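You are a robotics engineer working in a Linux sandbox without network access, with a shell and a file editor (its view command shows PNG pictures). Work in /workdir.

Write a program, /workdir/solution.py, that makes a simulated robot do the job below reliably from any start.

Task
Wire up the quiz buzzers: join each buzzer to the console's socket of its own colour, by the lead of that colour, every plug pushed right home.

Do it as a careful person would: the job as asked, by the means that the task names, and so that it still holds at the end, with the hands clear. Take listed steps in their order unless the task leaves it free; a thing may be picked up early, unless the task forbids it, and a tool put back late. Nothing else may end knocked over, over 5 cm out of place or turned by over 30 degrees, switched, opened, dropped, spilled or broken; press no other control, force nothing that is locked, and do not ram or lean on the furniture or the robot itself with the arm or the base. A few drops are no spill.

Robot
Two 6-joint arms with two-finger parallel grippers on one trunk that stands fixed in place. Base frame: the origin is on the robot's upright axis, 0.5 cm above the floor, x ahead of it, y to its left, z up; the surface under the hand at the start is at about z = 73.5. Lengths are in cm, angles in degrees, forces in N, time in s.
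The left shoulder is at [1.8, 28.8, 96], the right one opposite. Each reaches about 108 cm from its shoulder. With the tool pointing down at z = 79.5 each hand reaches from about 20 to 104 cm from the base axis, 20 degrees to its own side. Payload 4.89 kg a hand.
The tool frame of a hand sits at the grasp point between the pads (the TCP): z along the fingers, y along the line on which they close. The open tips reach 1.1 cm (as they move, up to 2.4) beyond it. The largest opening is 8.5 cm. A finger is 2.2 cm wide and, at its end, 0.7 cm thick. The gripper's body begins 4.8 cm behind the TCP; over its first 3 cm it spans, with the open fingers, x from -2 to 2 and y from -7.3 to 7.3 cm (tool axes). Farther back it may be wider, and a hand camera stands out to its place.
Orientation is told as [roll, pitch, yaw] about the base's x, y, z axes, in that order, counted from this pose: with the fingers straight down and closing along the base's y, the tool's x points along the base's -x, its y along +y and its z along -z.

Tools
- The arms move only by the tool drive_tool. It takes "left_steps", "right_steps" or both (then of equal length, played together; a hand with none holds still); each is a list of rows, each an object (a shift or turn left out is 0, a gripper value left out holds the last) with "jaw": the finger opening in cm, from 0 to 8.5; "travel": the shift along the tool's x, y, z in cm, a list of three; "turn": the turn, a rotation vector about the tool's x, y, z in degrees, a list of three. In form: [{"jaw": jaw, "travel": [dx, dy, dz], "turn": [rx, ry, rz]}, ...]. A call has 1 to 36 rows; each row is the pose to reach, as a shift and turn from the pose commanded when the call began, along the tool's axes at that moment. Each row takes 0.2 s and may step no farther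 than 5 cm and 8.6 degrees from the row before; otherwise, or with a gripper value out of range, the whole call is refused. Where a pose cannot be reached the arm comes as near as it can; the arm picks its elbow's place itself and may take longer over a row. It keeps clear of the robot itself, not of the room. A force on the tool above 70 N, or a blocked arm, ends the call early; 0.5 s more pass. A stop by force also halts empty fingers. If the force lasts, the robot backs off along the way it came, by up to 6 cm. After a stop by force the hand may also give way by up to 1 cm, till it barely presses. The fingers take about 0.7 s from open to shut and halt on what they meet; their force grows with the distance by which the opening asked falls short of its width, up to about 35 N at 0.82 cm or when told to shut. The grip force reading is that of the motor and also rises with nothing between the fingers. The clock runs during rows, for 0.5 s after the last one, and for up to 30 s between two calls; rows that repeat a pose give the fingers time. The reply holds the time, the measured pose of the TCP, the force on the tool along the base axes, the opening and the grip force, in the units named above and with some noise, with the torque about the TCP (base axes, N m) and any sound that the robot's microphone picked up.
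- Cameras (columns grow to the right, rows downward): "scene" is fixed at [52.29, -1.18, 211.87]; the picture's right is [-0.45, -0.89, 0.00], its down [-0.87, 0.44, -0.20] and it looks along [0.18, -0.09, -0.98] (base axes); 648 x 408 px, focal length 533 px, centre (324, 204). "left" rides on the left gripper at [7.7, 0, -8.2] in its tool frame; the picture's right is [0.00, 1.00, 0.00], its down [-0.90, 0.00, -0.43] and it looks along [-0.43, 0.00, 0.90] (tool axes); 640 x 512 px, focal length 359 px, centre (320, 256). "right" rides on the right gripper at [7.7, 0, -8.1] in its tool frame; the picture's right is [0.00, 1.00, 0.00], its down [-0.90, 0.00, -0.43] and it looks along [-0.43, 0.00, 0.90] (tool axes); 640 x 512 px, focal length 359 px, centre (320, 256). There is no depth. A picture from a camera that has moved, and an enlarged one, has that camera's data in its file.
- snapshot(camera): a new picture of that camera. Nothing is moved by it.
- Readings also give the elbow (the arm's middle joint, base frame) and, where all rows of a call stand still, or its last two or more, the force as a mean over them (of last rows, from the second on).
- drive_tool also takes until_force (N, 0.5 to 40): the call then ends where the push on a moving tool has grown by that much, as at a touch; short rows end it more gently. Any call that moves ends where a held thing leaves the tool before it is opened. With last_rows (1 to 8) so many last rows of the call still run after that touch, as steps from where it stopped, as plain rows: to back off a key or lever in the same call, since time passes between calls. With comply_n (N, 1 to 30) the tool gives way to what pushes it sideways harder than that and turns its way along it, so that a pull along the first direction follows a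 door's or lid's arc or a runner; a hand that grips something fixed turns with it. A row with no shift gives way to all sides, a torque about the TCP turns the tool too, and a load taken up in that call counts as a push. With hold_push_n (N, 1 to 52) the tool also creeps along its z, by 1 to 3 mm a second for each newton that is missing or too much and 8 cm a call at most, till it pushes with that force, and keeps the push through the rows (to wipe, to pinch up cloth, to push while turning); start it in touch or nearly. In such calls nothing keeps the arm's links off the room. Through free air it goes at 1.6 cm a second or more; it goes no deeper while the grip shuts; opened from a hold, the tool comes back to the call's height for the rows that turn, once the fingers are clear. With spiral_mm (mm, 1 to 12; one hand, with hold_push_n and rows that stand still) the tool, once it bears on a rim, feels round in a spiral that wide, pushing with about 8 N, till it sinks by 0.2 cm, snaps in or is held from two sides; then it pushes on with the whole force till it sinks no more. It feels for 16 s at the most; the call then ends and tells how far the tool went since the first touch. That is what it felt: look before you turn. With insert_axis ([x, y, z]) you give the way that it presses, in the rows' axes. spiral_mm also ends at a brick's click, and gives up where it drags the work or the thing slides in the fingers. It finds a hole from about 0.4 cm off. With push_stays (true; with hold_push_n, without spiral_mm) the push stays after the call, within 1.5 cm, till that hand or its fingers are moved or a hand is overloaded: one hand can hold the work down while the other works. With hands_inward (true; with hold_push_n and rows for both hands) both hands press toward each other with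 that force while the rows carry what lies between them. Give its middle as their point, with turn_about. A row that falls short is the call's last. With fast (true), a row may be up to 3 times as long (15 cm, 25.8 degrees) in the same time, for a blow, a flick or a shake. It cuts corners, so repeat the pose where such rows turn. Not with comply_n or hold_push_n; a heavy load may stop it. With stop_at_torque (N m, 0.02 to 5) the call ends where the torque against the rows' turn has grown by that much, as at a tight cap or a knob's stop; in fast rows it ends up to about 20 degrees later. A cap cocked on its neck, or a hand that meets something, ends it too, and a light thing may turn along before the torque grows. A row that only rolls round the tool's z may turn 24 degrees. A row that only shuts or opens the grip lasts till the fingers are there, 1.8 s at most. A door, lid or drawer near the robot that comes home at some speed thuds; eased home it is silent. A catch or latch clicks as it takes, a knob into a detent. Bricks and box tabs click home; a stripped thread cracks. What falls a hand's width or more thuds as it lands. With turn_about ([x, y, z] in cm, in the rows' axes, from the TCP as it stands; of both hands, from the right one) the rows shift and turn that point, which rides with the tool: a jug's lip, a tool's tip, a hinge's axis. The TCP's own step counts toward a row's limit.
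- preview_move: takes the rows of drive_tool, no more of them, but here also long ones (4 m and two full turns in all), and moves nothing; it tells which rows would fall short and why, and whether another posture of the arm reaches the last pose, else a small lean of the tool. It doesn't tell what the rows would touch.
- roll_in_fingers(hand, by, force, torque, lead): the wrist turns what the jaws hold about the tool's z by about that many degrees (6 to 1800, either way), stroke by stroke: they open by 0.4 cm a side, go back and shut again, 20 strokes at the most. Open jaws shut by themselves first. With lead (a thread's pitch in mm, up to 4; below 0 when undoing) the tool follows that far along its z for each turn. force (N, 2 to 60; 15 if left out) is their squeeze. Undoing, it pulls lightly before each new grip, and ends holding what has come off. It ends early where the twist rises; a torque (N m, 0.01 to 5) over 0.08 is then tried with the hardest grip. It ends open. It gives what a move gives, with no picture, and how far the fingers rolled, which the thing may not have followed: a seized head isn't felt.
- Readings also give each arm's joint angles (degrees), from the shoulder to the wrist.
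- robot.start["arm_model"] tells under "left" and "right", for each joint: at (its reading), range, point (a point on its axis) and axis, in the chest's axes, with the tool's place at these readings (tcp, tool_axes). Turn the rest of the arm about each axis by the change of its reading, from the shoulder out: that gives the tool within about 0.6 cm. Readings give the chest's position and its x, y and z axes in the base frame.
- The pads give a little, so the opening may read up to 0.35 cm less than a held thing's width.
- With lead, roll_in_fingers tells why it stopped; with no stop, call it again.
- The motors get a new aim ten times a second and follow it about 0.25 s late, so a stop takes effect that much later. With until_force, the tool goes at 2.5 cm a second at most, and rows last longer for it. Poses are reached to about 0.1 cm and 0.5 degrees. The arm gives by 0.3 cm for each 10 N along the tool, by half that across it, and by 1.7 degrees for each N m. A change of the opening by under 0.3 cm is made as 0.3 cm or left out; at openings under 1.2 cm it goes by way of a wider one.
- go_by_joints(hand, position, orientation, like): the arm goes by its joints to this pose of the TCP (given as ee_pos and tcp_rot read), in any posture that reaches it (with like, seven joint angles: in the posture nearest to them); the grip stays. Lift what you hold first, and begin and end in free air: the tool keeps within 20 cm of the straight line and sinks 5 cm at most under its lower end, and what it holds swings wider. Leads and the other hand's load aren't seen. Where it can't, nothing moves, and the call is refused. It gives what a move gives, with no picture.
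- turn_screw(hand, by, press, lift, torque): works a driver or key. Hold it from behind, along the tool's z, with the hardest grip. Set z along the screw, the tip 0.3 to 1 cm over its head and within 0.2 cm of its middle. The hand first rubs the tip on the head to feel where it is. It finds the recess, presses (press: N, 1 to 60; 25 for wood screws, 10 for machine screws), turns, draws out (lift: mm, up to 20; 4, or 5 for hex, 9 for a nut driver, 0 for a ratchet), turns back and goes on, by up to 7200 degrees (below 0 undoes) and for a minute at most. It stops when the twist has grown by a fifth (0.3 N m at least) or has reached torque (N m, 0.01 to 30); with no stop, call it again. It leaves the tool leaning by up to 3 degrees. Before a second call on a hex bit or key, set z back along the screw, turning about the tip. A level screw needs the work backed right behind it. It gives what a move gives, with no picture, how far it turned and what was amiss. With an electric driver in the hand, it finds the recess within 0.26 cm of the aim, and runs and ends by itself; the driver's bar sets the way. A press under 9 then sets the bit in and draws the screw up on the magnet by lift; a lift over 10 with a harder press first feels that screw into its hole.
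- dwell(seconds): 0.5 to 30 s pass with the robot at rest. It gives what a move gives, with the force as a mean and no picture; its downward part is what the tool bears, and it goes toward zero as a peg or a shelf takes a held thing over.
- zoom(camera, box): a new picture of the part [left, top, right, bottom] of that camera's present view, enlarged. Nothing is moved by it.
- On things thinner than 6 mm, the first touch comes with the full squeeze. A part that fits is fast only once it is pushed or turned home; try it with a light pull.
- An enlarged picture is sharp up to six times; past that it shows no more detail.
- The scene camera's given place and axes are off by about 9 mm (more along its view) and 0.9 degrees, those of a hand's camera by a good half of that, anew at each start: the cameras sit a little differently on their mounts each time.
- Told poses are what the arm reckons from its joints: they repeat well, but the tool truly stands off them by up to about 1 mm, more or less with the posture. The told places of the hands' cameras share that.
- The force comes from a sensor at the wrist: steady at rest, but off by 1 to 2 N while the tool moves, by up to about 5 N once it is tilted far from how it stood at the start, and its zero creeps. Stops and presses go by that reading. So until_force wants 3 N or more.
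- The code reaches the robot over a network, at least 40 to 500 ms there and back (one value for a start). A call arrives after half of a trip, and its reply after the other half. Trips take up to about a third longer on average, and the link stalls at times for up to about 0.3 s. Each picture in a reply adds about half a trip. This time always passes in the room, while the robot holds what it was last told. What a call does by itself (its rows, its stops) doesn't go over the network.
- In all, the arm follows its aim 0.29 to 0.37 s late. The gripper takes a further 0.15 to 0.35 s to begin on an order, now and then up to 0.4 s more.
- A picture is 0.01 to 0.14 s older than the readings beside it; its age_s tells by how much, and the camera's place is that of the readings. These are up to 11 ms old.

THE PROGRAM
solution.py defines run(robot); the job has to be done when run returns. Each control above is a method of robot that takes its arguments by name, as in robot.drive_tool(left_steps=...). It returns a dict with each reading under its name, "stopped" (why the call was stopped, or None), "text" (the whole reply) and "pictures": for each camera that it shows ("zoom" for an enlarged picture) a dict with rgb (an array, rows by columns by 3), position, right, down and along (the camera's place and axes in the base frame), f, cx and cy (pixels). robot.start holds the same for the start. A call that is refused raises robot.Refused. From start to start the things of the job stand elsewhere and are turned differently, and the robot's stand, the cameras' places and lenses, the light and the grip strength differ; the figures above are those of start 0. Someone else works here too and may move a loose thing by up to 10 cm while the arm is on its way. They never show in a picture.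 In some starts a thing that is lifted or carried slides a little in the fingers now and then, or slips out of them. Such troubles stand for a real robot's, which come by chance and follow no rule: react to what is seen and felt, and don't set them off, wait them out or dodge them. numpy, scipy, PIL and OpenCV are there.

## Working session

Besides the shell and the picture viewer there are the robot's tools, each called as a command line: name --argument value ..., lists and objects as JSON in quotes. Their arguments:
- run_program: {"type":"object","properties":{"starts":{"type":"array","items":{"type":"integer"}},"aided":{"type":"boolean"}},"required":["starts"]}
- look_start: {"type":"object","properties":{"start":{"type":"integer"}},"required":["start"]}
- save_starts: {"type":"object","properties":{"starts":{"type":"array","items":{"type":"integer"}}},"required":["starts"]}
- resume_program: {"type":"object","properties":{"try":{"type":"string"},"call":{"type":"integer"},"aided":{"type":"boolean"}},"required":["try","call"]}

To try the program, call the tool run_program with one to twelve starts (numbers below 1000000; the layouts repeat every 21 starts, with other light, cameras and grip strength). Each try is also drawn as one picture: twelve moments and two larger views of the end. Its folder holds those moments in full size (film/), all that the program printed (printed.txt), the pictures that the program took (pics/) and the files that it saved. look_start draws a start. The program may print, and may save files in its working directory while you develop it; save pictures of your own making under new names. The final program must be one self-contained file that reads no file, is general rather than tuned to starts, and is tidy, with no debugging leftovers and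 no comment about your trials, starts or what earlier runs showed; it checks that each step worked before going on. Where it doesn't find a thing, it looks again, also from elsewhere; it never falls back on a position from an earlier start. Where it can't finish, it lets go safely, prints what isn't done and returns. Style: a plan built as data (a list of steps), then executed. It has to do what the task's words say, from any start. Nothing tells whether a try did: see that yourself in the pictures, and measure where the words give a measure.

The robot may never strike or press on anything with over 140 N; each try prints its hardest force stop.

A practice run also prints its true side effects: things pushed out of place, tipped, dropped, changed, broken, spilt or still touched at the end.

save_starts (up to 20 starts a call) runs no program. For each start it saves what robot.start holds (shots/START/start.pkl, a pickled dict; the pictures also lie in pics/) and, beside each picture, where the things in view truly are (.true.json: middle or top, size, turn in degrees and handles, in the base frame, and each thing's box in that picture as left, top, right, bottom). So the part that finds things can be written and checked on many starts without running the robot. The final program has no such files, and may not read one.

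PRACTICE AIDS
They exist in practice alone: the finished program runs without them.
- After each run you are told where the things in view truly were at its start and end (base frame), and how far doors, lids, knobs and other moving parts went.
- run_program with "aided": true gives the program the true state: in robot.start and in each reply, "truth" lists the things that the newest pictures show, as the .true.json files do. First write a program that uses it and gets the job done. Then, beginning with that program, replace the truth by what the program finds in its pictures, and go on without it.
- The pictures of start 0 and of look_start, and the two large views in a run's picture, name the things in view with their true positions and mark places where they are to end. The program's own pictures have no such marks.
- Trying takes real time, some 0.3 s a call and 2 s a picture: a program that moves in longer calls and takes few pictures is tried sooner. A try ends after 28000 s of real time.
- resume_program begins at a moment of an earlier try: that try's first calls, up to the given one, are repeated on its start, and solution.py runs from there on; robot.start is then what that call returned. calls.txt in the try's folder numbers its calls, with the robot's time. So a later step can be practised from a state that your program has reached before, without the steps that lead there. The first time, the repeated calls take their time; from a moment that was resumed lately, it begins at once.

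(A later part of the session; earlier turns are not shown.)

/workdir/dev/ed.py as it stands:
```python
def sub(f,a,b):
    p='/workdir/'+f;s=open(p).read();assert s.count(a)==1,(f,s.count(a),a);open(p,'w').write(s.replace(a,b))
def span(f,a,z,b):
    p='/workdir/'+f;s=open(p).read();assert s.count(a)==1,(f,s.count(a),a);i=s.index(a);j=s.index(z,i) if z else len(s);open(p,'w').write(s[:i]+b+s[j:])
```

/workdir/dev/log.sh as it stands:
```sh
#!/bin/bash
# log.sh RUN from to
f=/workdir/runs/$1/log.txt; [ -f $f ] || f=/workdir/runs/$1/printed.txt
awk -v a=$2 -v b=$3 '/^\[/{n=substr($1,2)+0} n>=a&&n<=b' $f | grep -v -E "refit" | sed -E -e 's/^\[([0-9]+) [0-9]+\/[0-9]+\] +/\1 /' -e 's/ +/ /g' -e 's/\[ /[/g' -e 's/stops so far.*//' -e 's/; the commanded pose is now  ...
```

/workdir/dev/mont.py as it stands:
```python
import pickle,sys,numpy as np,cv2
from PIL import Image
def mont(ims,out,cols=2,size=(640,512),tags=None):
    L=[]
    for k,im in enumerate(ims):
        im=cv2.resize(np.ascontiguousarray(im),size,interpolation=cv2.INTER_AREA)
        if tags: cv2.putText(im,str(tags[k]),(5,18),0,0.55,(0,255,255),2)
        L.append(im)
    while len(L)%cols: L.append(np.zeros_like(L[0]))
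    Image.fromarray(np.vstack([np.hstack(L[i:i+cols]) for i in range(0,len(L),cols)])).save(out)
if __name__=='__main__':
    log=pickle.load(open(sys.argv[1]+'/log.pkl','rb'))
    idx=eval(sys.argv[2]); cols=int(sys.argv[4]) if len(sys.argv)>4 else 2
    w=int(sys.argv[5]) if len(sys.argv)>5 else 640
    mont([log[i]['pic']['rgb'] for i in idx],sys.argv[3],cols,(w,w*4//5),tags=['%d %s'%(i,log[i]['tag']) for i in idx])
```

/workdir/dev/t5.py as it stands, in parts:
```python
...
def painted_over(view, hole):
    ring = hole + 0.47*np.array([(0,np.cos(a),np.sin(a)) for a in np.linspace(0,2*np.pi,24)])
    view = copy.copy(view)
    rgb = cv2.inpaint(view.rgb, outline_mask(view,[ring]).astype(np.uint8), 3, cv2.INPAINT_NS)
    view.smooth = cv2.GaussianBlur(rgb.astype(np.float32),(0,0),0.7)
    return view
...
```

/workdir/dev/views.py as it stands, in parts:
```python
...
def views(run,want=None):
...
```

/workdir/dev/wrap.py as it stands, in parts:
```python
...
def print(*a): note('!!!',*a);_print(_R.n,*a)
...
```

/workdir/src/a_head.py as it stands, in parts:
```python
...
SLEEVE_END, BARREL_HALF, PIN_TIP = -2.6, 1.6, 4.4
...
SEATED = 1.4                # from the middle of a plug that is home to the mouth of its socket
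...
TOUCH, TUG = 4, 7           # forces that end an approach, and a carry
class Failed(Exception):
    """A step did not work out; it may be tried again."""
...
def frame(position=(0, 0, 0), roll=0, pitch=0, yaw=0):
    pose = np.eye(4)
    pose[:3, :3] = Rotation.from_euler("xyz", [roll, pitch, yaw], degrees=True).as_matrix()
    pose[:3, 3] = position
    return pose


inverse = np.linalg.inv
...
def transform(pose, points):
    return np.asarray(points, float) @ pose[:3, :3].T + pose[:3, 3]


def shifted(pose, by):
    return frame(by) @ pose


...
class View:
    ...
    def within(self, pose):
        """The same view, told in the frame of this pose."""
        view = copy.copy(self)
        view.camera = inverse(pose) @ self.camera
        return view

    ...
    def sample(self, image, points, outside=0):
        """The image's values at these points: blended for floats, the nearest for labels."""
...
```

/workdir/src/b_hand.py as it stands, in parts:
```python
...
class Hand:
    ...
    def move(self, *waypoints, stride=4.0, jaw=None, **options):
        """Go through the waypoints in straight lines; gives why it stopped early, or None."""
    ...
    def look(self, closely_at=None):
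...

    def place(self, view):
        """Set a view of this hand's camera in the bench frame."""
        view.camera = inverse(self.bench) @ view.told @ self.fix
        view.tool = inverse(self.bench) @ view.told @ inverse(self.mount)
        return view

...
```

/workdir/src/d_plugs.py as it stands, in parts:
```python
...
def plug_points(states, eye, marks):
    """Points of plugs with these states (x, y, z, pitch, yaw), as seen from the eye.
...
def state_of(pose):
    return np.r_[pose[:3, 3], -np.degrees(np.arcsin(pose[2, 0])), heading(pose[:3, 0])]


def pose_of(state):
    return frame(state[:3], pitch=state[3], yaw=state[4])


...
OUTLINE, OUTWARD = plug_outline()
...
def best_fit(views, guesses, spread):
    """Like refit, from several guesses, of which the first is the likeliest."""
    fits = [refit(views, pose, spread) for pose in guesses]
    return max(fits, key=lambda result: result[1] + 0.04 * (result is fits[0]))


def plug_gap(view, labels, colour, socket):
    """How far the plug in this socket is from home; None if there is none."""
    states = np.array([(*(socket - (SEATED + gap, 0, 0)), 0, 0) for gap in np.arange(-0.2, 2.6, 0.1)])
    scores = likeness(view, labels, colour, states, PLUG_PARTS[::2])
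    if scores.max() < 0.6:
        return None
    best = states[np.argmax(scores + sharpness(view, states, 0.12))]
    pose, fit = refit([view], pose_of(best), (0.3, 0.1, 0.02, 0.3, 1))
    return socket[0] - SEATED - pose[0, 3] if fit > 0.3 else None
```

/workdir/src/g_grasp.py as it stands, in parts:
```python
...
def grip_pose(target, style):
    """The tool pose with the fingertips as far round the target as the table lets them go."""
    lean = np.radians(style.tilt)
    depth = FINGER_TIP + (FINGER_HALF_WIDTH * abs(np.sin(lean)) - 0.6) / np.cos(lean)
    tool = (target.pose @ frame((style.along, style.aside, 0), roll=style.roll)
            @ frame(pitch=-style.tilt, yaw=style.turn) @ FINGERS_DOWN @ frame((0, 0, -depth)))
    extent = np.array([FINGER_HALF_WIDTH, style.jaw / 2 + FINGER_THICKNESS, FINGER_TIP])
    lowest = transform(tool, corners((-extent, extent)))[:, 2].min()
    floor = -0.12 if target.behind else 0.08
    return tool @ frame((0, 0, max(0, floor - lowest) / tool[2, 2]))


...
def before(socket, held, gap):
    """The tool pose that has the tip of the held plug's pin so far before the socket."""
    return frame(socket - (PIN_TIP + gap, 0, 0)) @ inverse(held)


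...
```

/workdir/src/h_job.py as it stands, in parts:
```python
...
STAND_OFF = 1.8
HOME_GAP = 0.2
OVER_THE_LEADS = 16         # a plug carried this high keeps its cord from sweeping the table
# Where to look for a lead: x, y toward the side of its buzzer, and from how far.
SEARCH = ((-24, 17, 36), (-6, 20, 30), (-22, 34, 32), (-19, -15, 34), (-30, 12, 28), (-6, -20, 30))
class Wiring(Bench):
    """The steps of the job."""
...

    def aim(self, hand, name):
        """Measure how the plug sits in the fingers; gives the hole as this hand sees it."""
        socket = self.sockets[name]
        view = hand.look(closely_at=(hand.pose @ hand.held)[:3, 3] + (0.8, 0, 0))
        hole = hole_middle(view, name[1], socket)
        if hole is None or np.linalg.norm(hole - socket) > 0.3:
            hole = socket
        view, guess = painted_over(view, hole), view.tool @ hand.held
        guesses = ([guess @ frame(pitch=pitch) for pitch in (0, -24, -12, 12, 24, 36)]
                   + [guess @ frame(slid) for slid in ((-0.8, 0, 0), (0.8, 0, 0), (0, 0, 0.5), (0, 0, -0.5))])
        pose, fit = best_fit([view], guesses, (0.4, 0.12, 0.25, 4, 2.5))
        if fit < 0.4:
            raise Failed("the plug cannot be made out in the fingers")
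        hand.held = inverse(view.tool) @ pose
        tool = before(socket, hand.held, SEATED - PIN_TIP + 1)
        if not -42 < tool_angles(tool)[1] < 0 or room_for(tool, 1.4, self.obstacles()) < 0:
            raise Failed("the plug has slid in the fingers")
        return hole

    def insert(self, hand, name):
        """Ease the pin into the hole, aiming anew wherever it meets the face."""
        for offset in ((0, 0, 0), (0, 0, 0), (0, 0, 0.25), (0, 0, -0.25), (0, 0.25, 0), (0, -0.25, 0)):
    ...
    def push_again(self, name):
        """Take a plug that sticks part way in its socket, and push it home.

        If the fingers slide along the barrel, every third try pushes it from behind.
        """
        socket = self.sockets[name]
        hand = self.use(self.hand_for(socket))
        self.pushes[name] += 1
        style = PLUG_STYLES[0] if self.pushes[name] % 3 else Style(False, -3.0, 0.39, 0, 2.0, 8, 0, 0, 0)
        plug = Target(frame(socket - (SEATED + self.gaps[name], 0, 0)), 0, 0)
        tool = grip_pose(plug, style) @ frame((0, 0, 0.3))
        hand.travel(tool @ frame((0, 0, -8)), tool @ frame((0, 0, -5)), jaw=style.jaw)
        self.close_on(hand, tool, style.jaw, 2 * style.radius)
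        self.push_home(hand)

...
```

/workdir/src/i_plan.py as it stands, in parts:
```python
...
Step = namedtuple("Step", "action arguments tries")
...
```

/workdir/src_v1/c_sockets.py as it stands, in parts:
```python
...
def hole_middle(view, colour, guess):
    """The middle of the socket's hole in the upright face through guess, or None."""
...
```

View /workdir/out/a.png

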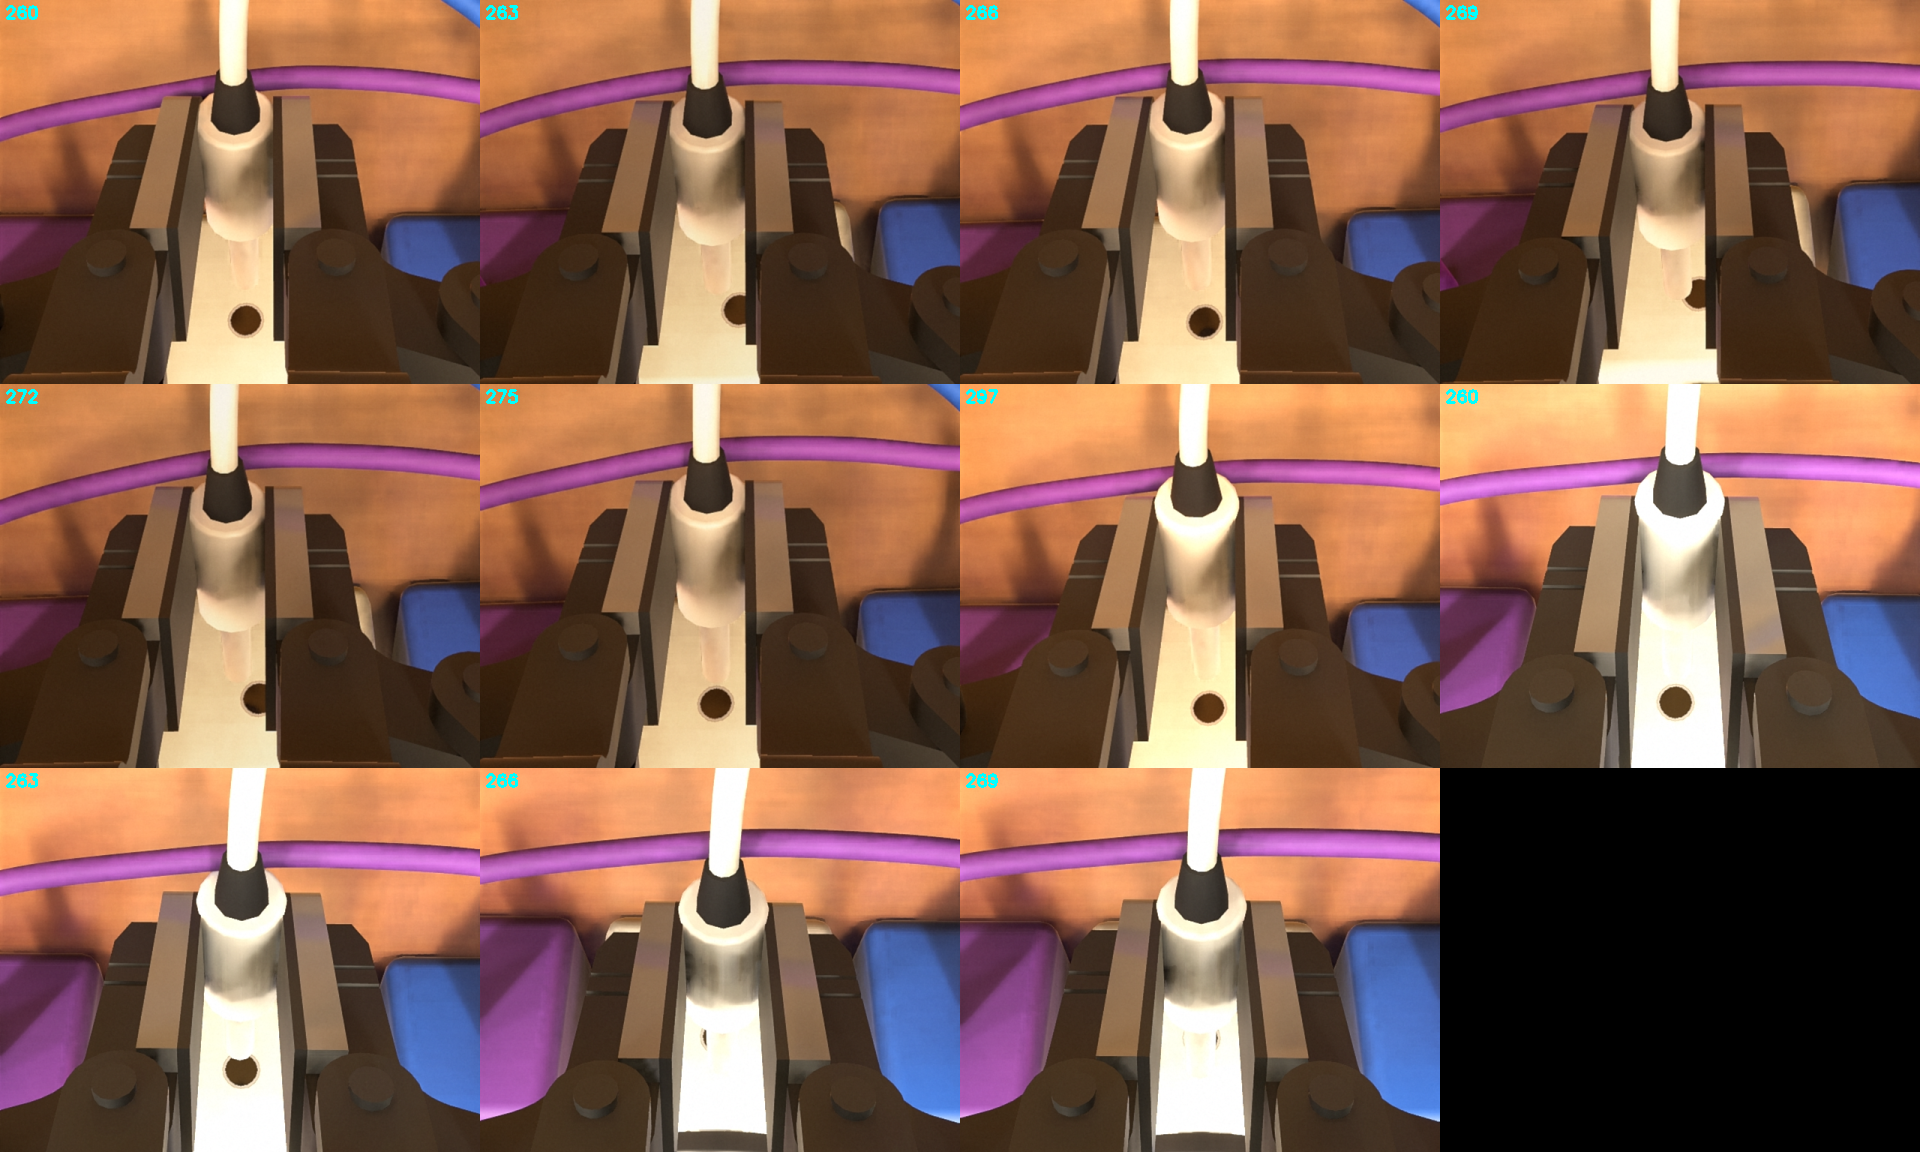

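```bash
cd /workdir/dev; cat > st1.py <<'E'
import re,sys,glob,numpy as np
np.set_printoptions(precision=2,suppress=True,linewidth=200)
def arr(s): return np.array(s.split(),float)
R=[]
for f in sorted(glob.glob('/workdir/runs/%s_start*/log.txt'%sys.argv[1])):
    L=open(f).read().split('\n');first=True
    for i,l in enumerate(L):
        if '=== connect' in l: first=True
        if ' aim (' in l:
            if first:
                fit=arr(re.search(r'best_fit \[(.*?)\]',L[i-1]).group(1));q=float(L[i-1].split()[-1])
                k,c=re.search(r"\('(\w+)', '(\w+)'",l).groups();h=arr(re.findall(r'\[(.*?)\]',l)[1]);hand=L[i+1].split(']')[1].split()[0]
                R.append(dict(run=f.split('/')[3][9:],n=int(l[1:].split()[0]),k=k,c=c,fit=fit,q=q,h=h,hand=hand,tries=1,bite=float(l.split()[-1]),res=None))
            else: R[-1]['tries']+=1
            first=False
        if "{'until': 40}" in l and R: R[-1]['res']=('snap' in l,float(re.search(r' w ([\d.]+)',l).group(1)),arr(re.search(r'F \[(.*?)\]',l).group(1)))
print(len(R))
for c in ('red','yellow','green','blue','white','purple'):
  for k in('buzzer','console'):
    S=[r for r in R if r['c']==c and r['k']==k];F=np.array([r['fit'] for r in S])
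    print(c,k,len(S),'mean',F.mean(0),'sd',F.std(0),'q %.2f'%np.mean([r['q'] for r in S]),'hole sd',np.std([r['h'] for r in S],0)[1:],'tries',''.join(str(r['tries']) for r in S),'bite %.2f'%np.mean([r['bite'] for r in S]))
for r in R:
    if r['res'] and (not r['res'][0] or r['res'][1]<1.2): print(r)
E
python3 st1.py 012; sh log.sh 012_start114 255 272 200 | grep -v " look "
```

```text
156
red buzzer 12 mean [ 0.14 -0.01 -0.05 -1.07  0.15] sd [0.11 0.06 0.08 0.84 0.15] q 0.70 hole sd [0.02 0.03] tries 111111111111 bite 1.42
red console 12 mean [ 0.14 -0.02 -0.08 -0.55 -0.15] sd [0.1  0.06 0.07 0.7  0.27] q 0.74 hole sd [0.02 0.01] tries 111111111111 bite 1.34
yellow buzzer 12 mean [ 0.16 -0.02 -0.06 -0.89  0.04] sd [0.06 0.06 0.05 0.31 0.25] q 0.73 hole sd [0.02 0.02] tries 111111111111 bite 1.22
yellow console 12 mean [ 0.05 -0.01 -0.09 -3.3  -0.66] sd [0.16 0.05 0.08 1.03 1.21] q 0.77 hole sd [0.02 0.02] tries 111111111111 bite 1.06
green buzzer 12 mean [ 0.11 -0.01 -0.04 -0.78  0.25] sd [0.11 0.06 0.07 0.6  0.41] q 0.66 hole sd [0.01 0.03] tries 111111111111 bite 1.44
green console 12 mean [ 0.04 -0.   -0.   -0.22 -0.41] sd [0.12 0.05 0.07 0.83 0.3 ] q 0.68 hole sd [0.02 0.01] tries 111111111111 bite 1.58
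blue buzzer 12 mean [ 0.05 -0.01 -0.01  0.02 -0.02] sd [0.12 0.05 0.08 0.74 0.24] q 0.66 hole sd [0.02 0.01] tries 111111111111 bite 1.72
blue console 12 mean [ 0.01  0.01 -0.02  0.16  0.39] sd [0.19 0.06 0.09 1.11 0.34] q 0.70 hole sd [0.02 0.02] tries 111111111111 bite 1.47
white buzzer 24 mean [-0.21  0.05  0.1   1.26  1.68] sd [0.2  0.08 0.1  2.09 1.46] q 0.61 hole sd [0.02 0.02] tries 161126666666666631111111 bite 1.89
white console 12 mean [ 0.12 -0.   -0.09 -0.51  0.39] sd [0.14 0.06 0.08 0.67 0.28] q 0.75 hole sd [0.02 0.02] tries 111111111111 bite 1.46
purple buzzer 12 mean [ 0.05 -0.   -0.   -0.33  0.14] sd [0.07 0.05 0.06 0.34 0.2 ] q 0.64 hole sd [0.02 0.02] tries 111111111111 bite 1.67
purple console 12 mean [ 0.   -0.   -0.01  0.27  0.45] sd [0.14 0.05 0.1  0.77 0.48] q 0.69 hole sd [0.01 0.01] tries 111111111111 bite 1.68
{'run': '114', 'n': 107, 'k': 'console', 'c': 'green', 'fit': array([-0.1 , -0.07,  0.07, -0.41, -0.01]), 'q': 0.72, 'h': array([ 0.  , -0.05, -0.02]), 'hand': 'r', 'tries': 1, 'bite': 1.85, 'res': (False, 1.4, array([-32.9,  -7.8,   2.4]))}
{'run': '114', 'n': 231, 'k': 'console', 'c': 'purple', 'fit': array([-0.22, -0.07,  0.09,  1.06,  0.57]), 'q': 0.71, 'h': array([ 0.  , -0.02, -0.02]), 'hand': 'r', 'tries': 1, 'bite': 2.15, 'res': (False, 1.43, array([-24.5,  -3.2,   0.4]))}
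{'run': '118', 'n': 138, 'k': 'console', 'c': 'yellow', 'fit': array([-0.1 , -0.05, -0.1 , -3.57, -0.01]), 'q': 0.79, 'h': array([ 0.  , -0.02,  0.02]), 'hand': 'r', 'tries': 1, 'bite': 1.15, 'res': (False, 1.41, array([-34.1,  -4.7,   6. ]))}
{'run': '120', 'n': 150, 'k': 'console', 'c': 'yellow', 'fit': array([-0.1 ,  0.04, -0.01, -1.44, -3.04]), 'q': 0.76, 'h': array([ 0.  , -0.01,  0.01]), 'hand': 'r', 'tries': 1, 'bite': 1.55, 'res': (False, 0.0, array([-22.7,  -3.8,  15.4]))}
{'run': '122', 'n': 146, 'k': 'console', 'c': 'yellow', 'fit': array([-0.14,  0.06,  0.04, -2.02,  0.4 ]), 'q': 0.75, 'h': array([ 0., -0., -0.]), 'hand': 'l', 'tries': 1, 'bite': 1.75, 'res': (False, 1.43, array([-32.7,   5.8,   2.4]))}
255 best_fit [0. 0. 0.01 0.21 0.27] 0.79
256 r 13 {until: 4} [-7.96 -5.22 2.69] [0. -18. -6.5] F [0.3 -0.7 -0.9] w 2.16 
257 r 1 [-7.95 -5.22 2.8 ] [0.3 -17.7 -6.7] F [0. -0.5 -1.4] w 1.43 
258 r 36 {until: 7} [-16.59 -30.55 13.72] [-0.4 -17.8 -0.5] F [-0. -0.3 -1.3] w 1.43 
259 r 8 {until: 7} [-17.19 -32.35 5.35] [-0.3 -17.8 0. ] F [-0.4 -0.6 -1.1] w 1.43 
260 best_fit [-0.37 -0.07 0.09 5.62 0.63] 0.60
260 aim (buzzer, white) [0. -0.01 -0.02] [-16.63 -32.43 3.34 5.73 0.53] bite 1.75
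261 r 17 {until: 7} [-15.48 -32.27 5.06] [0.2 -23.7 -0.7] F [-0.1 -0.8 -1.6] w 1.43 stopped in row 10 : FORCE
262 r 4 [-16.97 -32.38 5.19] [-0.2 -23.4 -0.5] F [0.3 -1. -1.2] w 1.43 
263 best_fit [-0.54 0. 0.18 7.4 -0.24] 0.59
263 aim (buzzer, white) [0. -0.01 0.05] [-16.75 -32.46 3.43 7.53 -0.2 ] bite 1.95
264 r 17 {until: 7} [-15.73 -32.37 4.92] [0.4 -30.9 -0.8] F [-0.2 -0.7 -1.3] w 1.43 stopped in row 6 : FORCE
265 r 2 [-16.65 -32.33 5.07] [0. -31.2 -0.1] F [0.3 -0.8 -1.7] w 1.43 
266 best_fit [0.03 0.01 0.01 -1.69 0.46] 0.55
266 aim (buzzer, white) [0. 0. 0.] [-16.16 -32.4 3.36 -1.96 0.76] bite 2.00
267 r 16 {until: 7} [-15.66 -32.36 5.13] [0.1 -29. -1.1] F [-0.6 -0.9 -1.9] w 1.43 stopped in row 5 : FORCE
268 r 2 [-16.59 -32.35 5.23] [0.1 -29. -1.1] F [0.3 -1.1 -1.5] w 1.43 
269 best_fit [0.78 -0.02 -0.08 -9.9 -0.48] 0.57
269 aim (buzzer, white) [0. 0. 0.] [-15.39 -32.44 3.42 -9.66 -0.68] bite 1.90
270 r 16 {until: 7} [-15.33 -32.27 4.91] [0.1 -19.8 -0.1] F [-0.3 -0.8 -1.1] w 1.43 stopped in row 11 : FORCE
271 r 4 [-17.09 -32.28 4.97] [-0.3 -19.5 -0.5] F [0.2 -0.3 -1.2] w 1.43 
272 best_fit [-0.17 -0. -0.06 4.42 0.15] 0.57
272 aim (buzzer, white) [0. -0.02 0.01] [-16.37 -32.38 2.92 4.26 -0.08] bite 1.65
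```

```bash
cd /workdir/dev; sh log.sh 012_start120 143 154 200 | grep -v " look "; python3 - <<'E'
from views import *
L=[]
for r,ns in (('012_start120',(144,146,150,157)),('011_start1',(129,131,135,142))):
    L+=list(views(r,lambda d:d['n'] in ns).items())
mont([v.rgb for n,v in L],'/workdir/out/a.png',4,(480,384),[str(n) for n,v in L])
E
```

```text
143 r 5 [-7.8 8.3 13.16] [0.2 -0.1 -0.2] F [0.1 -0.1 -0.5] w 8.53 
144 best_grasp (console, yellow) right [-14.24 8.46 0.7 0. -48.18] behind 0.0 tc 0.0 (True, -0.3, 0.7, 0, 2.2, 18, 0, 0) cost 3.6
145 r 10 [-16.07 10.45 7.99] [0.1 -18. -48.3] F [0.4 -1.1 -0.5] w 2.23 
146 best_fit [-0.01 -0.03 0.2 5.08 0.31] 0.72
147 r 12 {until: 4} [-14.82 9.04 3.09] [0.1 -13.1 -48. ] F [0.1 -0.3 -0.3] w 2.23 
148 r 1 [-14.81 9.05 3.09] [0.2 -13. -48. ] F [0.5 -0.4 -0.4] w 1.39 
149 r 16 {until: 7} [-7.12 2.52 5.27] [-0.1 -17.9 -0. ] F [-0.6 -0.4 -0.5] w 1.39 
150 best_fit [-0.1 0.04 -0.01 -1.44 -3.04] 0.76
150 aim (console, yellow) [0. -0.01 0.01] [-6.23 2.55 3.15 -1.26 -3.08] bite 1.55
151 r 16 {until: 7} [-4.22 2.3 5.34] [0.2 -16.5 3. ] F [2.3 -0.3 -0.2] w 1.39 stopped in row 16 : FORCE
152 r 26 {until: 40} [-1.63 2.34 6.14] [0.1 -16. 3.5] F [-22.7 -3.8 15.4] w 0.0 
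153 r 2 [-1.65 2.34 6.13] [0.2 -16.3 3.5] F [-11.5 -2.1 13.5] w 0.0 
154 r 1 [-1.73 2.37 6.1 ] [0.2 -16.2 3.5] F [-1.4 -0.7 -1.3] w 1.28 
```

View /workdir/out/a.png

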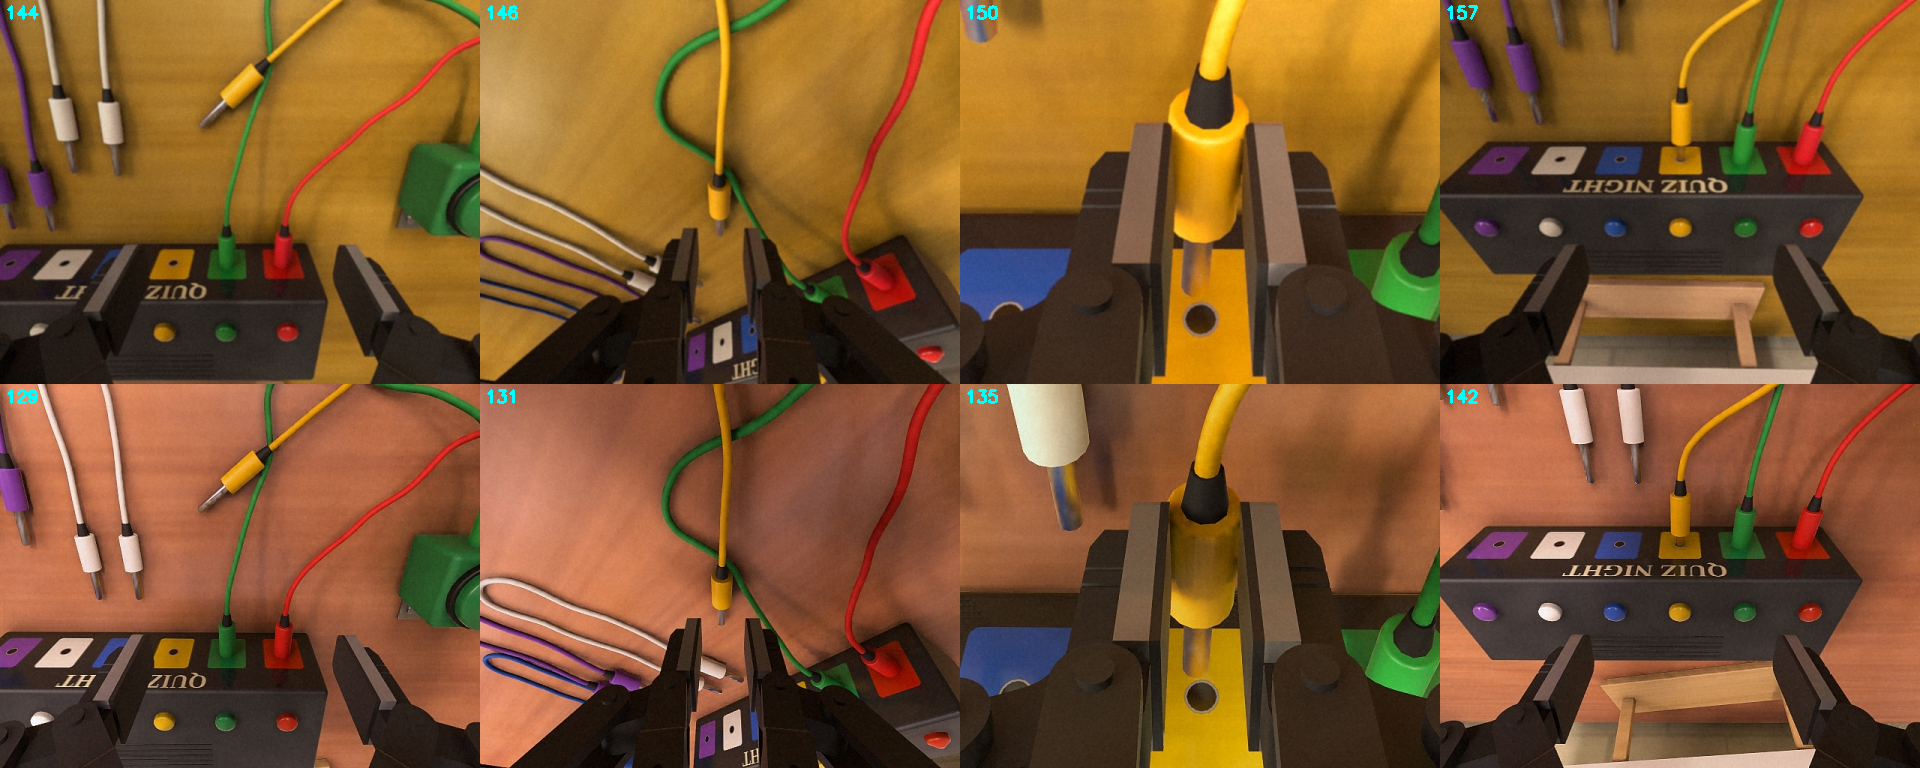

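```bash
cd /workdir/dev; cat t5.py; cat > t9.py <<'E'
from views import *
import re,multiprocessing as mp
def arr(s): return np.array(s.split(),float)
def load(run):
    L=open('/workdir/runs/%s/log.txt'%run).read().split('\n');V=views(run,lambda d:d['tag'].startswith('aim'));out=[];first=True
    for i,l in enumerate(L):
        if '=== connect' in l: first=True
        if ' aim (' in l:
            n=int(l[1:].split()[0]);k,c=re.search(r"\('(\w+)', '(\w+)'",l).groups();_,h,st=re.findall(r'\[(.*?)\]',l)
            if first:
                v=V[n];fit=arr(re.search(r'best_fit \[(.*?)\]',L[i-1]).group(1))
                guess=pose_of(arr(st))@inverse(pose_of(fit))
                T=[t for t in v.truth or [] if t['name']==c+' jack plug']
                t=min(T,key=lambda t:np.linalg.norm(transform(inverse(v.bench),t['centre'])-guess[:3,3]),default=None)
                w=painted_over(v,v.sockets[k,c]+arr(h));del w.png,w.truth,w.rgb;w.smooth=w.smooth[60:,170:470].copy();w.centre=w.centre-(170,60)
                out.append(dict(run=run,n=n,k=k,c=c,v=w,guess=guess,old=pose_of(arr(st)),t=t,tc=None if t is None else transform(inverse(v.bench),t['centre'])))
            first=False
    return out
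if __name__=='__main__':
    D=[]
    for r in sorted(glob.glob('/workdir/runs/01[12]_start*')): D+=load(r.split('/')[-1])
    pickle.dump(D,open('aims.pkl','wb'))
    for d in D:
        if d['c']=='white' and d['k']=='buzzer': print(d['run'],d['n'],'guess',transform(d['guess'],(.9,0,0))-d['tc'],state_of(d['guess'])[3:],'fit',transform(d['old'],(.9,0,0))-d['tc'],state_of(d['old'])[3:],d['t']['tilt'])
E
python3 t9.py
```

```text
from views import *
import time
def painted_over(view, hole):
    ring = hole + 0.47*np.array([(0,np.cos(a),np.sin(a)) for a in np.linspace(0,2*np.pi,24)])
    view = copy.copy(view)
    rgb = cv2.inpaint(view.rgb, outline_mask(view,[ring]).astype(np.uint8), 3, cv2.INPAINT_NS)
    view.smooth = cv2.GaussianBlur(rgb.astype(np.float32),(0,0),0.7)
    return view
ims=[];tags=[]
for r in ('0','1','4','7'):
    V=views('009_start'+r,lambda d:d['tag'].startswith('aim'))
    for n,v in V.items():
        t=v.tool
        name,s=min(v.sockets.items(),key=lambda kv:np.linalg.norm(kv[1]-(6,0,0)-t[:3,3]))
        guess=frame(s-(PIN_TIP+1.3,0,0))
        hole=hole_middle(v,name[1],s);hole=s if hole is None else hole
        w=painted_over(v,hole)
        guesses=[guess@frame((x,0,z),pitch=p) for x,z,p in ((0,0,0),(-0.8,0,0),(0.8,0,0),(0,0.5,0),(0,0,-12),(0,0,12),(0,0,24),(0,0,36))]
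        fits=[refit([w],g,(0.4,0.12,0.25,4,2.5)) for g in guesses]
        k=int(np.argmax([f[1]+0.04*(i==0) for i,f in enumerate(fits)]));p,f=fits[k]
        st=state_of(p);st[:3]-=guess[:3,3]
        if abs(st[3])>1.9 or abs(st[4])>1.2 or f<0.58 or name==('buzzer','white'):
            print(r,n,name[0][0],name[1],k,st,'%.2f'%f)
            im=w.smooth.astype(np.uint8).copy()
            for q in w.project(plug_points(state_of(p)[None],w.eye,OUTLINE))[0]: cv2.circle(im,tuple(q.round().astype(int)),2,(0,255,255),-1)
            ims.append(im[:,120:520]);tags.append('%s %d'%(r,n))
mont(ims[:24],'/workdir/out/a.png',8,(240,307),tags)
011_start0 115 guess [-0.12  0.    0.01] [-0.14 -0.12] fit [-0.28 -0.08  0.06] [ 1.03 -0.05] 91
011_start2 103 guess [-0.05 -0.01 -0.24] [-0.11 -0.19] fit [ 0.03 -0.06 -0.29] [-1.1   0.13] 91
011_start5 144 guess [ 0.05 -0.02 -0.03] [ 0.22 -0.05] fit [ 0.16  0.02 -0.07] [-0.47  0.16] 90
011_start6 112 guess [-0.05  0.01 -0.02] [0.2  0.04] fit [-0.15  0.03  0.09] [0.64 0.17] 90
012_start113 232 guess [-0.04  0.    0.08] [-0.01 -0.01] fit [-0.11  0.05  0.11] [0.23 0.02] 90
012_start114 260 guess [-0.05 -0.02  0.02] [ 0.11 -0.1 ] fit [-0.43 -0.08  0.02] [5.73 0.53] 90
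012_start114 309 guess [ 0.01 -0.    0.07] [0.14 0.42] fit [ 0.03 -0.06  0.05] [0.66 0.88] 90
012_start115 220 guess [-0.09 -0.04 -0.07] [ 0.26 -0.28] fit [-0.12 -0.06 -0.06] [ 0.22 -0.3 ] 90
012_start116 216 guess [-0.    0.01  0.07] [-0.33 -0.09] fit [-0.06 -0.07  0.13] [-0.05  0.16] 90
012_start117 260 guess [-0.23 -0.03 -0.18] [-0.06 -0.18] fit [-0.45  0.14 -0.11] [1.64 2.99] 91
012_start117 297 guess [-0.21 -0.   -0.19] [-0.06 -0.08] fit [-0.34  0.16 -0.1 ] [0.57 3.43] 91
012_start117 334 guess [-0.16 -0.05 -0.2 ] [-0.21  0.03] fit [-0.36  0.13 -0.16] [0.19 3.65] 92
012_start117 371 guess [-0.1  -0.   -0.25] [0.23 0.03] fit [-0.49  0.18 -0.14] [3.8  3.21] 90
012_start117 408 guess [-0.1   0.   -0.19] [ 0.03 -0.31] fit [-0.52  0.16 -0.1 ] [4.04 2.94] 90
012_start117 446 guess [-0.23 -0.   -0.23] [ 0.11 -0.13] fit [-0.53  0.15 -0.15] [4.25 2.84] 90
012_start117 483 guess [-0.18 -0.   -0.23] [-0.11 -0.41] fit [-0.51  0.18 -0.02] [0.72 2.63] 90
012_start117 520 guess [-0.16 -0.07 -0.12] [-0.41  0.25] fit [-0.57  0.09 -0.08] [4.2 3.3] 91
012_start117 596 guess [ 0.11 -0.07 -0.14] [-0.04  0.25] fit [-0.57  0.07 -0.03] [-1.38  2.87] 95
012_start117 646 guess [-0.12 -0.04 -0.26] [ 0.17 -0.14] fit [-0.57  0.13  0.03] [1.09 2.95] 90
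012_start117 683 guess [-0.21  0.02 -0.21] [ 0.26 -0.01] fit [-0.6   0.19  0.02] [1.61 2.92] 90
012_start117 721 guess [-0.09 -0.02 -0.18] [ 0.31 -0.45] fit [-0.45  0.14 -0.11] [4.63 2.43] 90
012_start118 231 guess [-0.12 -0.11  0.12] [ 0.11 -0.02] fit [-0.18 -0.19  0.18] [ 0.2  -0.45] 90
012_start119 231 guess [-0.1  -0.03 -0.03] [ 0.26 -0.01] fit [-0.03 -0.01 -0.08] [-0.75  0.62] 90
012_start120 255 guess [ 0.   -0.01  0.17] [-0.1   0.36] fit [-0.3   0.1   0.37] [1.87 0.87] 90
012_start121 242 guess [-0.04  0.05 -0.03] [0.08 0.1 ] fit [-0.05  0.09  0.17] [-3.09  0.5 ] 93
012_start122 242 guess [-0.02 -0.06  0.11] [ 0.25 -0.38] fit [-0.12 -0.02  0.11] [ 0.79 -0.18] 91
012_start123 244 guess [-0.03  0.05  0.03] [-0.07 -0.23] fit [-0.05  0.07  0.04] [0.76 0.06] 90
012_start124 232 guess [ 0.   -0.09 -0.02] [-0.1   0.11] fit [ 0.12 -0.14 -0.13] [-0.77  0.16] 90
```

```bash
cd /workdir/dev; cat > t10.py <<'E'
from views import *
import views as M, multiprocessing as mp
D=pickle.load(open('aims.pkl','rb'))
D=[d for i,d in enumerate(D) if (d['c'],d['k'])==('white','buzzer') or i%6==0]
def mk(k,kp):
    K=np.where(OUTLINE[:,0]>1.5,kp,k)
    def sharpness(view, states, gap):
        inside, outside = (np.sqrt(view.sample(view.smooth, plug_points(states, view.eye, OUTLINE + side * gap * OUTWARD))) for side in (-1, 1))
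        step = np.linalg.norm(inside - outside, axis=2)
        right, left = np.split(step / (step + K), 2, axis=1)
        return (2 * right * left / (right + left + 1e-6)).mean(axis=1)
    return sharpness
def one(a):
    i,k,kp,spread,slip=a;d=D[i];M.sharpness=mk(k,kp);r=np.random.default_rng(i)
    guess=d['guess']@frame(slip*r.uniform(-1,1,3)*(.5,0,.2),pitch=slip*r.uniform(-8,8))
    guesses = ([guess @ frame(pitch=pitch) for pitch in (0, -12, 12)] + [guess @ frame(slid) for slid in ((-0.8, 0, 0), (0.8, 0, 0), (0, 0, 0.5), (0, 0, -0.5))])
    p,f=best_fit([d['v']],guesses,spread)
    wb=(d['c'],d['k'])==('white','buzzer');ref=d['guess']@frame((.1,0,-.05),pitch=-.7) if wb else d['old']
    return wb,*(transform(p,(4.4,0,0))-transform(ref,(4.4,0,0))),f
if __name__=='__main__':
  P=mp.Pool(2)
  for cfg in eval(sys.argv[1]):
    for slip in(0,1):
        R=np.array(P.map(one,[(i,*cfg,slip) for i in range(len(D))]))
        print(cfg,slip,*['| rms %s >.2: %d/%d f %.2f'%(np.sqrt((S[:,1:4]**2).mean(0)),(np.hypot(S[:,2],S[:,3])>.2).sum(),len(S),S[:,4].min()) for S in(R[R[:,0]==1],R[R[:,0]==0])],flush=True)
E
export OMP_NUM_THREADS=1; time python3 t10.py "[(1.2,1.2,(.4,.12,.25,4,2.5)),(1.2,1.2,(.4,.05,.25,4,.7)),(1.2,.3,(.4,.05,.25,4,.7)),(.5,.15,(.4,.05,.25,4,.7)),(1.2,.3,(.3,.05,.2,2.5,.7)),(1.2,.15,(.4,.12,.25,4,2.5))]"
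```

```text
(1.2, 1.2, (0.4, 0.12, 0.25, 4, 2.5)) 0 | rms [0.35 0.24 0.13] >.2: 13/28 f 0.59 | rms [0.04 0.03 0.03] >.2: 0/33 f 0.56
(1.2, 1.2, (0.4, 0.12, 0.25, 4, 2.5)) 1 | rms [0.37 0.24 0.19] >.2: 18/28 f 0.57 | rms [0.14 0.03 0.04] >.2: 0/33 f 0.56
(1.2, 1.2, (0.4, 0.05, 0.25, 4, 0.7)) 0 | rms [0.22 0.06 0.22] >.2: 8/28 f 0.58 | rms [0.1  0.03 0.03] >.2: 0/33 f 0.56
(1.2, 1.2, (0.4, 0.05, 0.25, 4, 0.7)) 1 | rms [0.25 0.05 0.22] >.2: 9/28 f 0.57 | rms [0.15 0.03 0.05] >.2: 0/33 f 0.56
(1.2, 0.3, (0.4, 0.05, 0.25, 4, 0.7)) 0 | rms [0.23 0.06 0.21] >.2: 7/28 f 0.68 | rms [0.09 0.05 0.05] >.2: 1/33 f 0.66
(1.2, 0.3, (0.4, 0.05, 0.25, 4, 0.7)) 1 | rms [0.23 0.05 0.23] >.2: 9/28 f 0.66 | rms [0.14 0.05 0.09] >.2: 1/33 f 0.66
(0.5, 0.15, (0.4, 0.05, 0.25, 4, 0.7)) 0 | rms [0.18 0.06 0.25] >.2: 7/28 f 0.78 | rms [0.1  0.05 0.05] >.2: 1/33 f 0.80
(0.5, 0.15, (0.4, 0.05, 0.25, 4, 0.7)) 1 | rms [0.23 0.06 0.19] >.2: 8/28 f 0.78 | rms [0.12 0.05 0.09] >.2: 1/33 f 0.80
(1.2, 0.3, (0.3, 0.05, 0.2, 2.5, 0.7)) 0 | rms [0.16 0.06 0.15] >.2: 3/28 f 0.68 | rms [0.08 0.03 0.03] >.2: 0/33 f 0.66
(1.2, 0.3, (0.3, 0.05, 0.2, 2.5, 0.7)) 1 | rms [0.24 0.05 0.22] >.2: 9/28 f 0.66 | rms [0.15 0.05 0.09] >.2: 1/33 f 0.66
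(1.2, 0.15, (0.4, 0.12, 0.25, 4, 2.5)) 0 | rms [0.24 0.19 0.14] >.2: 10/28 f 0.71 | rms [0.08 0.03 0.03] >.2: 0/33 f 0.70
(1.2, 0.15, (0.4, 0.12, 0.25, 4, 2.5)) 1 | rms [0.32 0.16 0.21] >.2: 12/28 f 0.72 | rms [0.09 0.03 0.04] >.2: 0/33 f 0.70
real	1m34.769s
user	3m1.288s
sys	0m0.267s
```

```bash
cd /workdir/dev; python3 - <<'E'
from ed import *
span('src/h_job.py','    def aim(self','        tool = before(socket, hand.held, SEATED - PIN_TIP + 1)','''    def aim(self, hand, name):
        """Measure how the plug sits in the fingers; gives the hole as this hand sees it.

        Where the plug hardly shows against the socket's face, it is also held up to be seen.
        """
        socket, stand = self.sockets[name], hand.pose
        view = hand.look_at_plug()
        hole = hole_middle(view, name[1], socket)
        if hole is None or np.linalg.norm(hole - socket) > 0.18:
            hole = socket
        views = [painted_over(view, hole)]
        held, fit = fit_in_fingers(views, hand.held)
        if fit < CLEAR_FIT:
            hand.move(shifted(stand, (0, 0, 10)), until_force=TUG)
            views.append(hand.look_at_plug())
            hand.move(stand, until_force=TUG)
            held, fit = fit_in_fingers(views, hand.held)
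        if fit < 0.4:
            raise Failed("the plug cannot be made out in the fingers")
        hand.held = held
''')
sub('src/h_job.py','HOME_GAP = 0.2\n','HOME_GAP = 0.2\nCLEAR_FIT = 0.66\n')
sub('src/d_plugs.py','def plug_gap(','''def fit_in_fingers(views, held):
    """The pose in the tool frame of a plug that sat so before, but may have slid or turned."""
    guesses = ([held @ frame(pitch=pitch) for pitch in (0, -24, -12, 12, 24, 36)]
               + [held @ frame(slid) for slid in ((-0.8, 0, 0), (0.8, 0, 0), (0, 0, 0.5), (0, 0, -0.5))])
    return best_fit([view.within(view.tool) for view in views], guesses, (0.4, 0.08, 0.25, 3.5, 1.2))


def plug_gap(''')
sub('src/b_hand.py','''    def place(self''','''    def look_at_plug(self):
        return self.look(transform(self.pose @ self.held, (0.8, 0, 0)))

    def place(self''')
sub('src/g_grasp.py','abs(np.sin(lean)) - 0.6)','abs(np.sin(lean)) - 0.9)')
sub('src/h_job.py','tool = grip_pose(plug, style) @ frame((0, 0, 0.3))','tool = grip_pose(plug, style)')
E
cat > var.py <<'E'
CLEAR_FIT=2
def wiring_plan(sockets):
    return [Step(Wiring.connect,[n],2) for n in (('buzzer','white'),('console','white'),('buzzer','yellow'))]+[Step(Wiring.withdraw,[],1)]
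E
sh mk.sh dev/var.py
```

```text
(no output)
```

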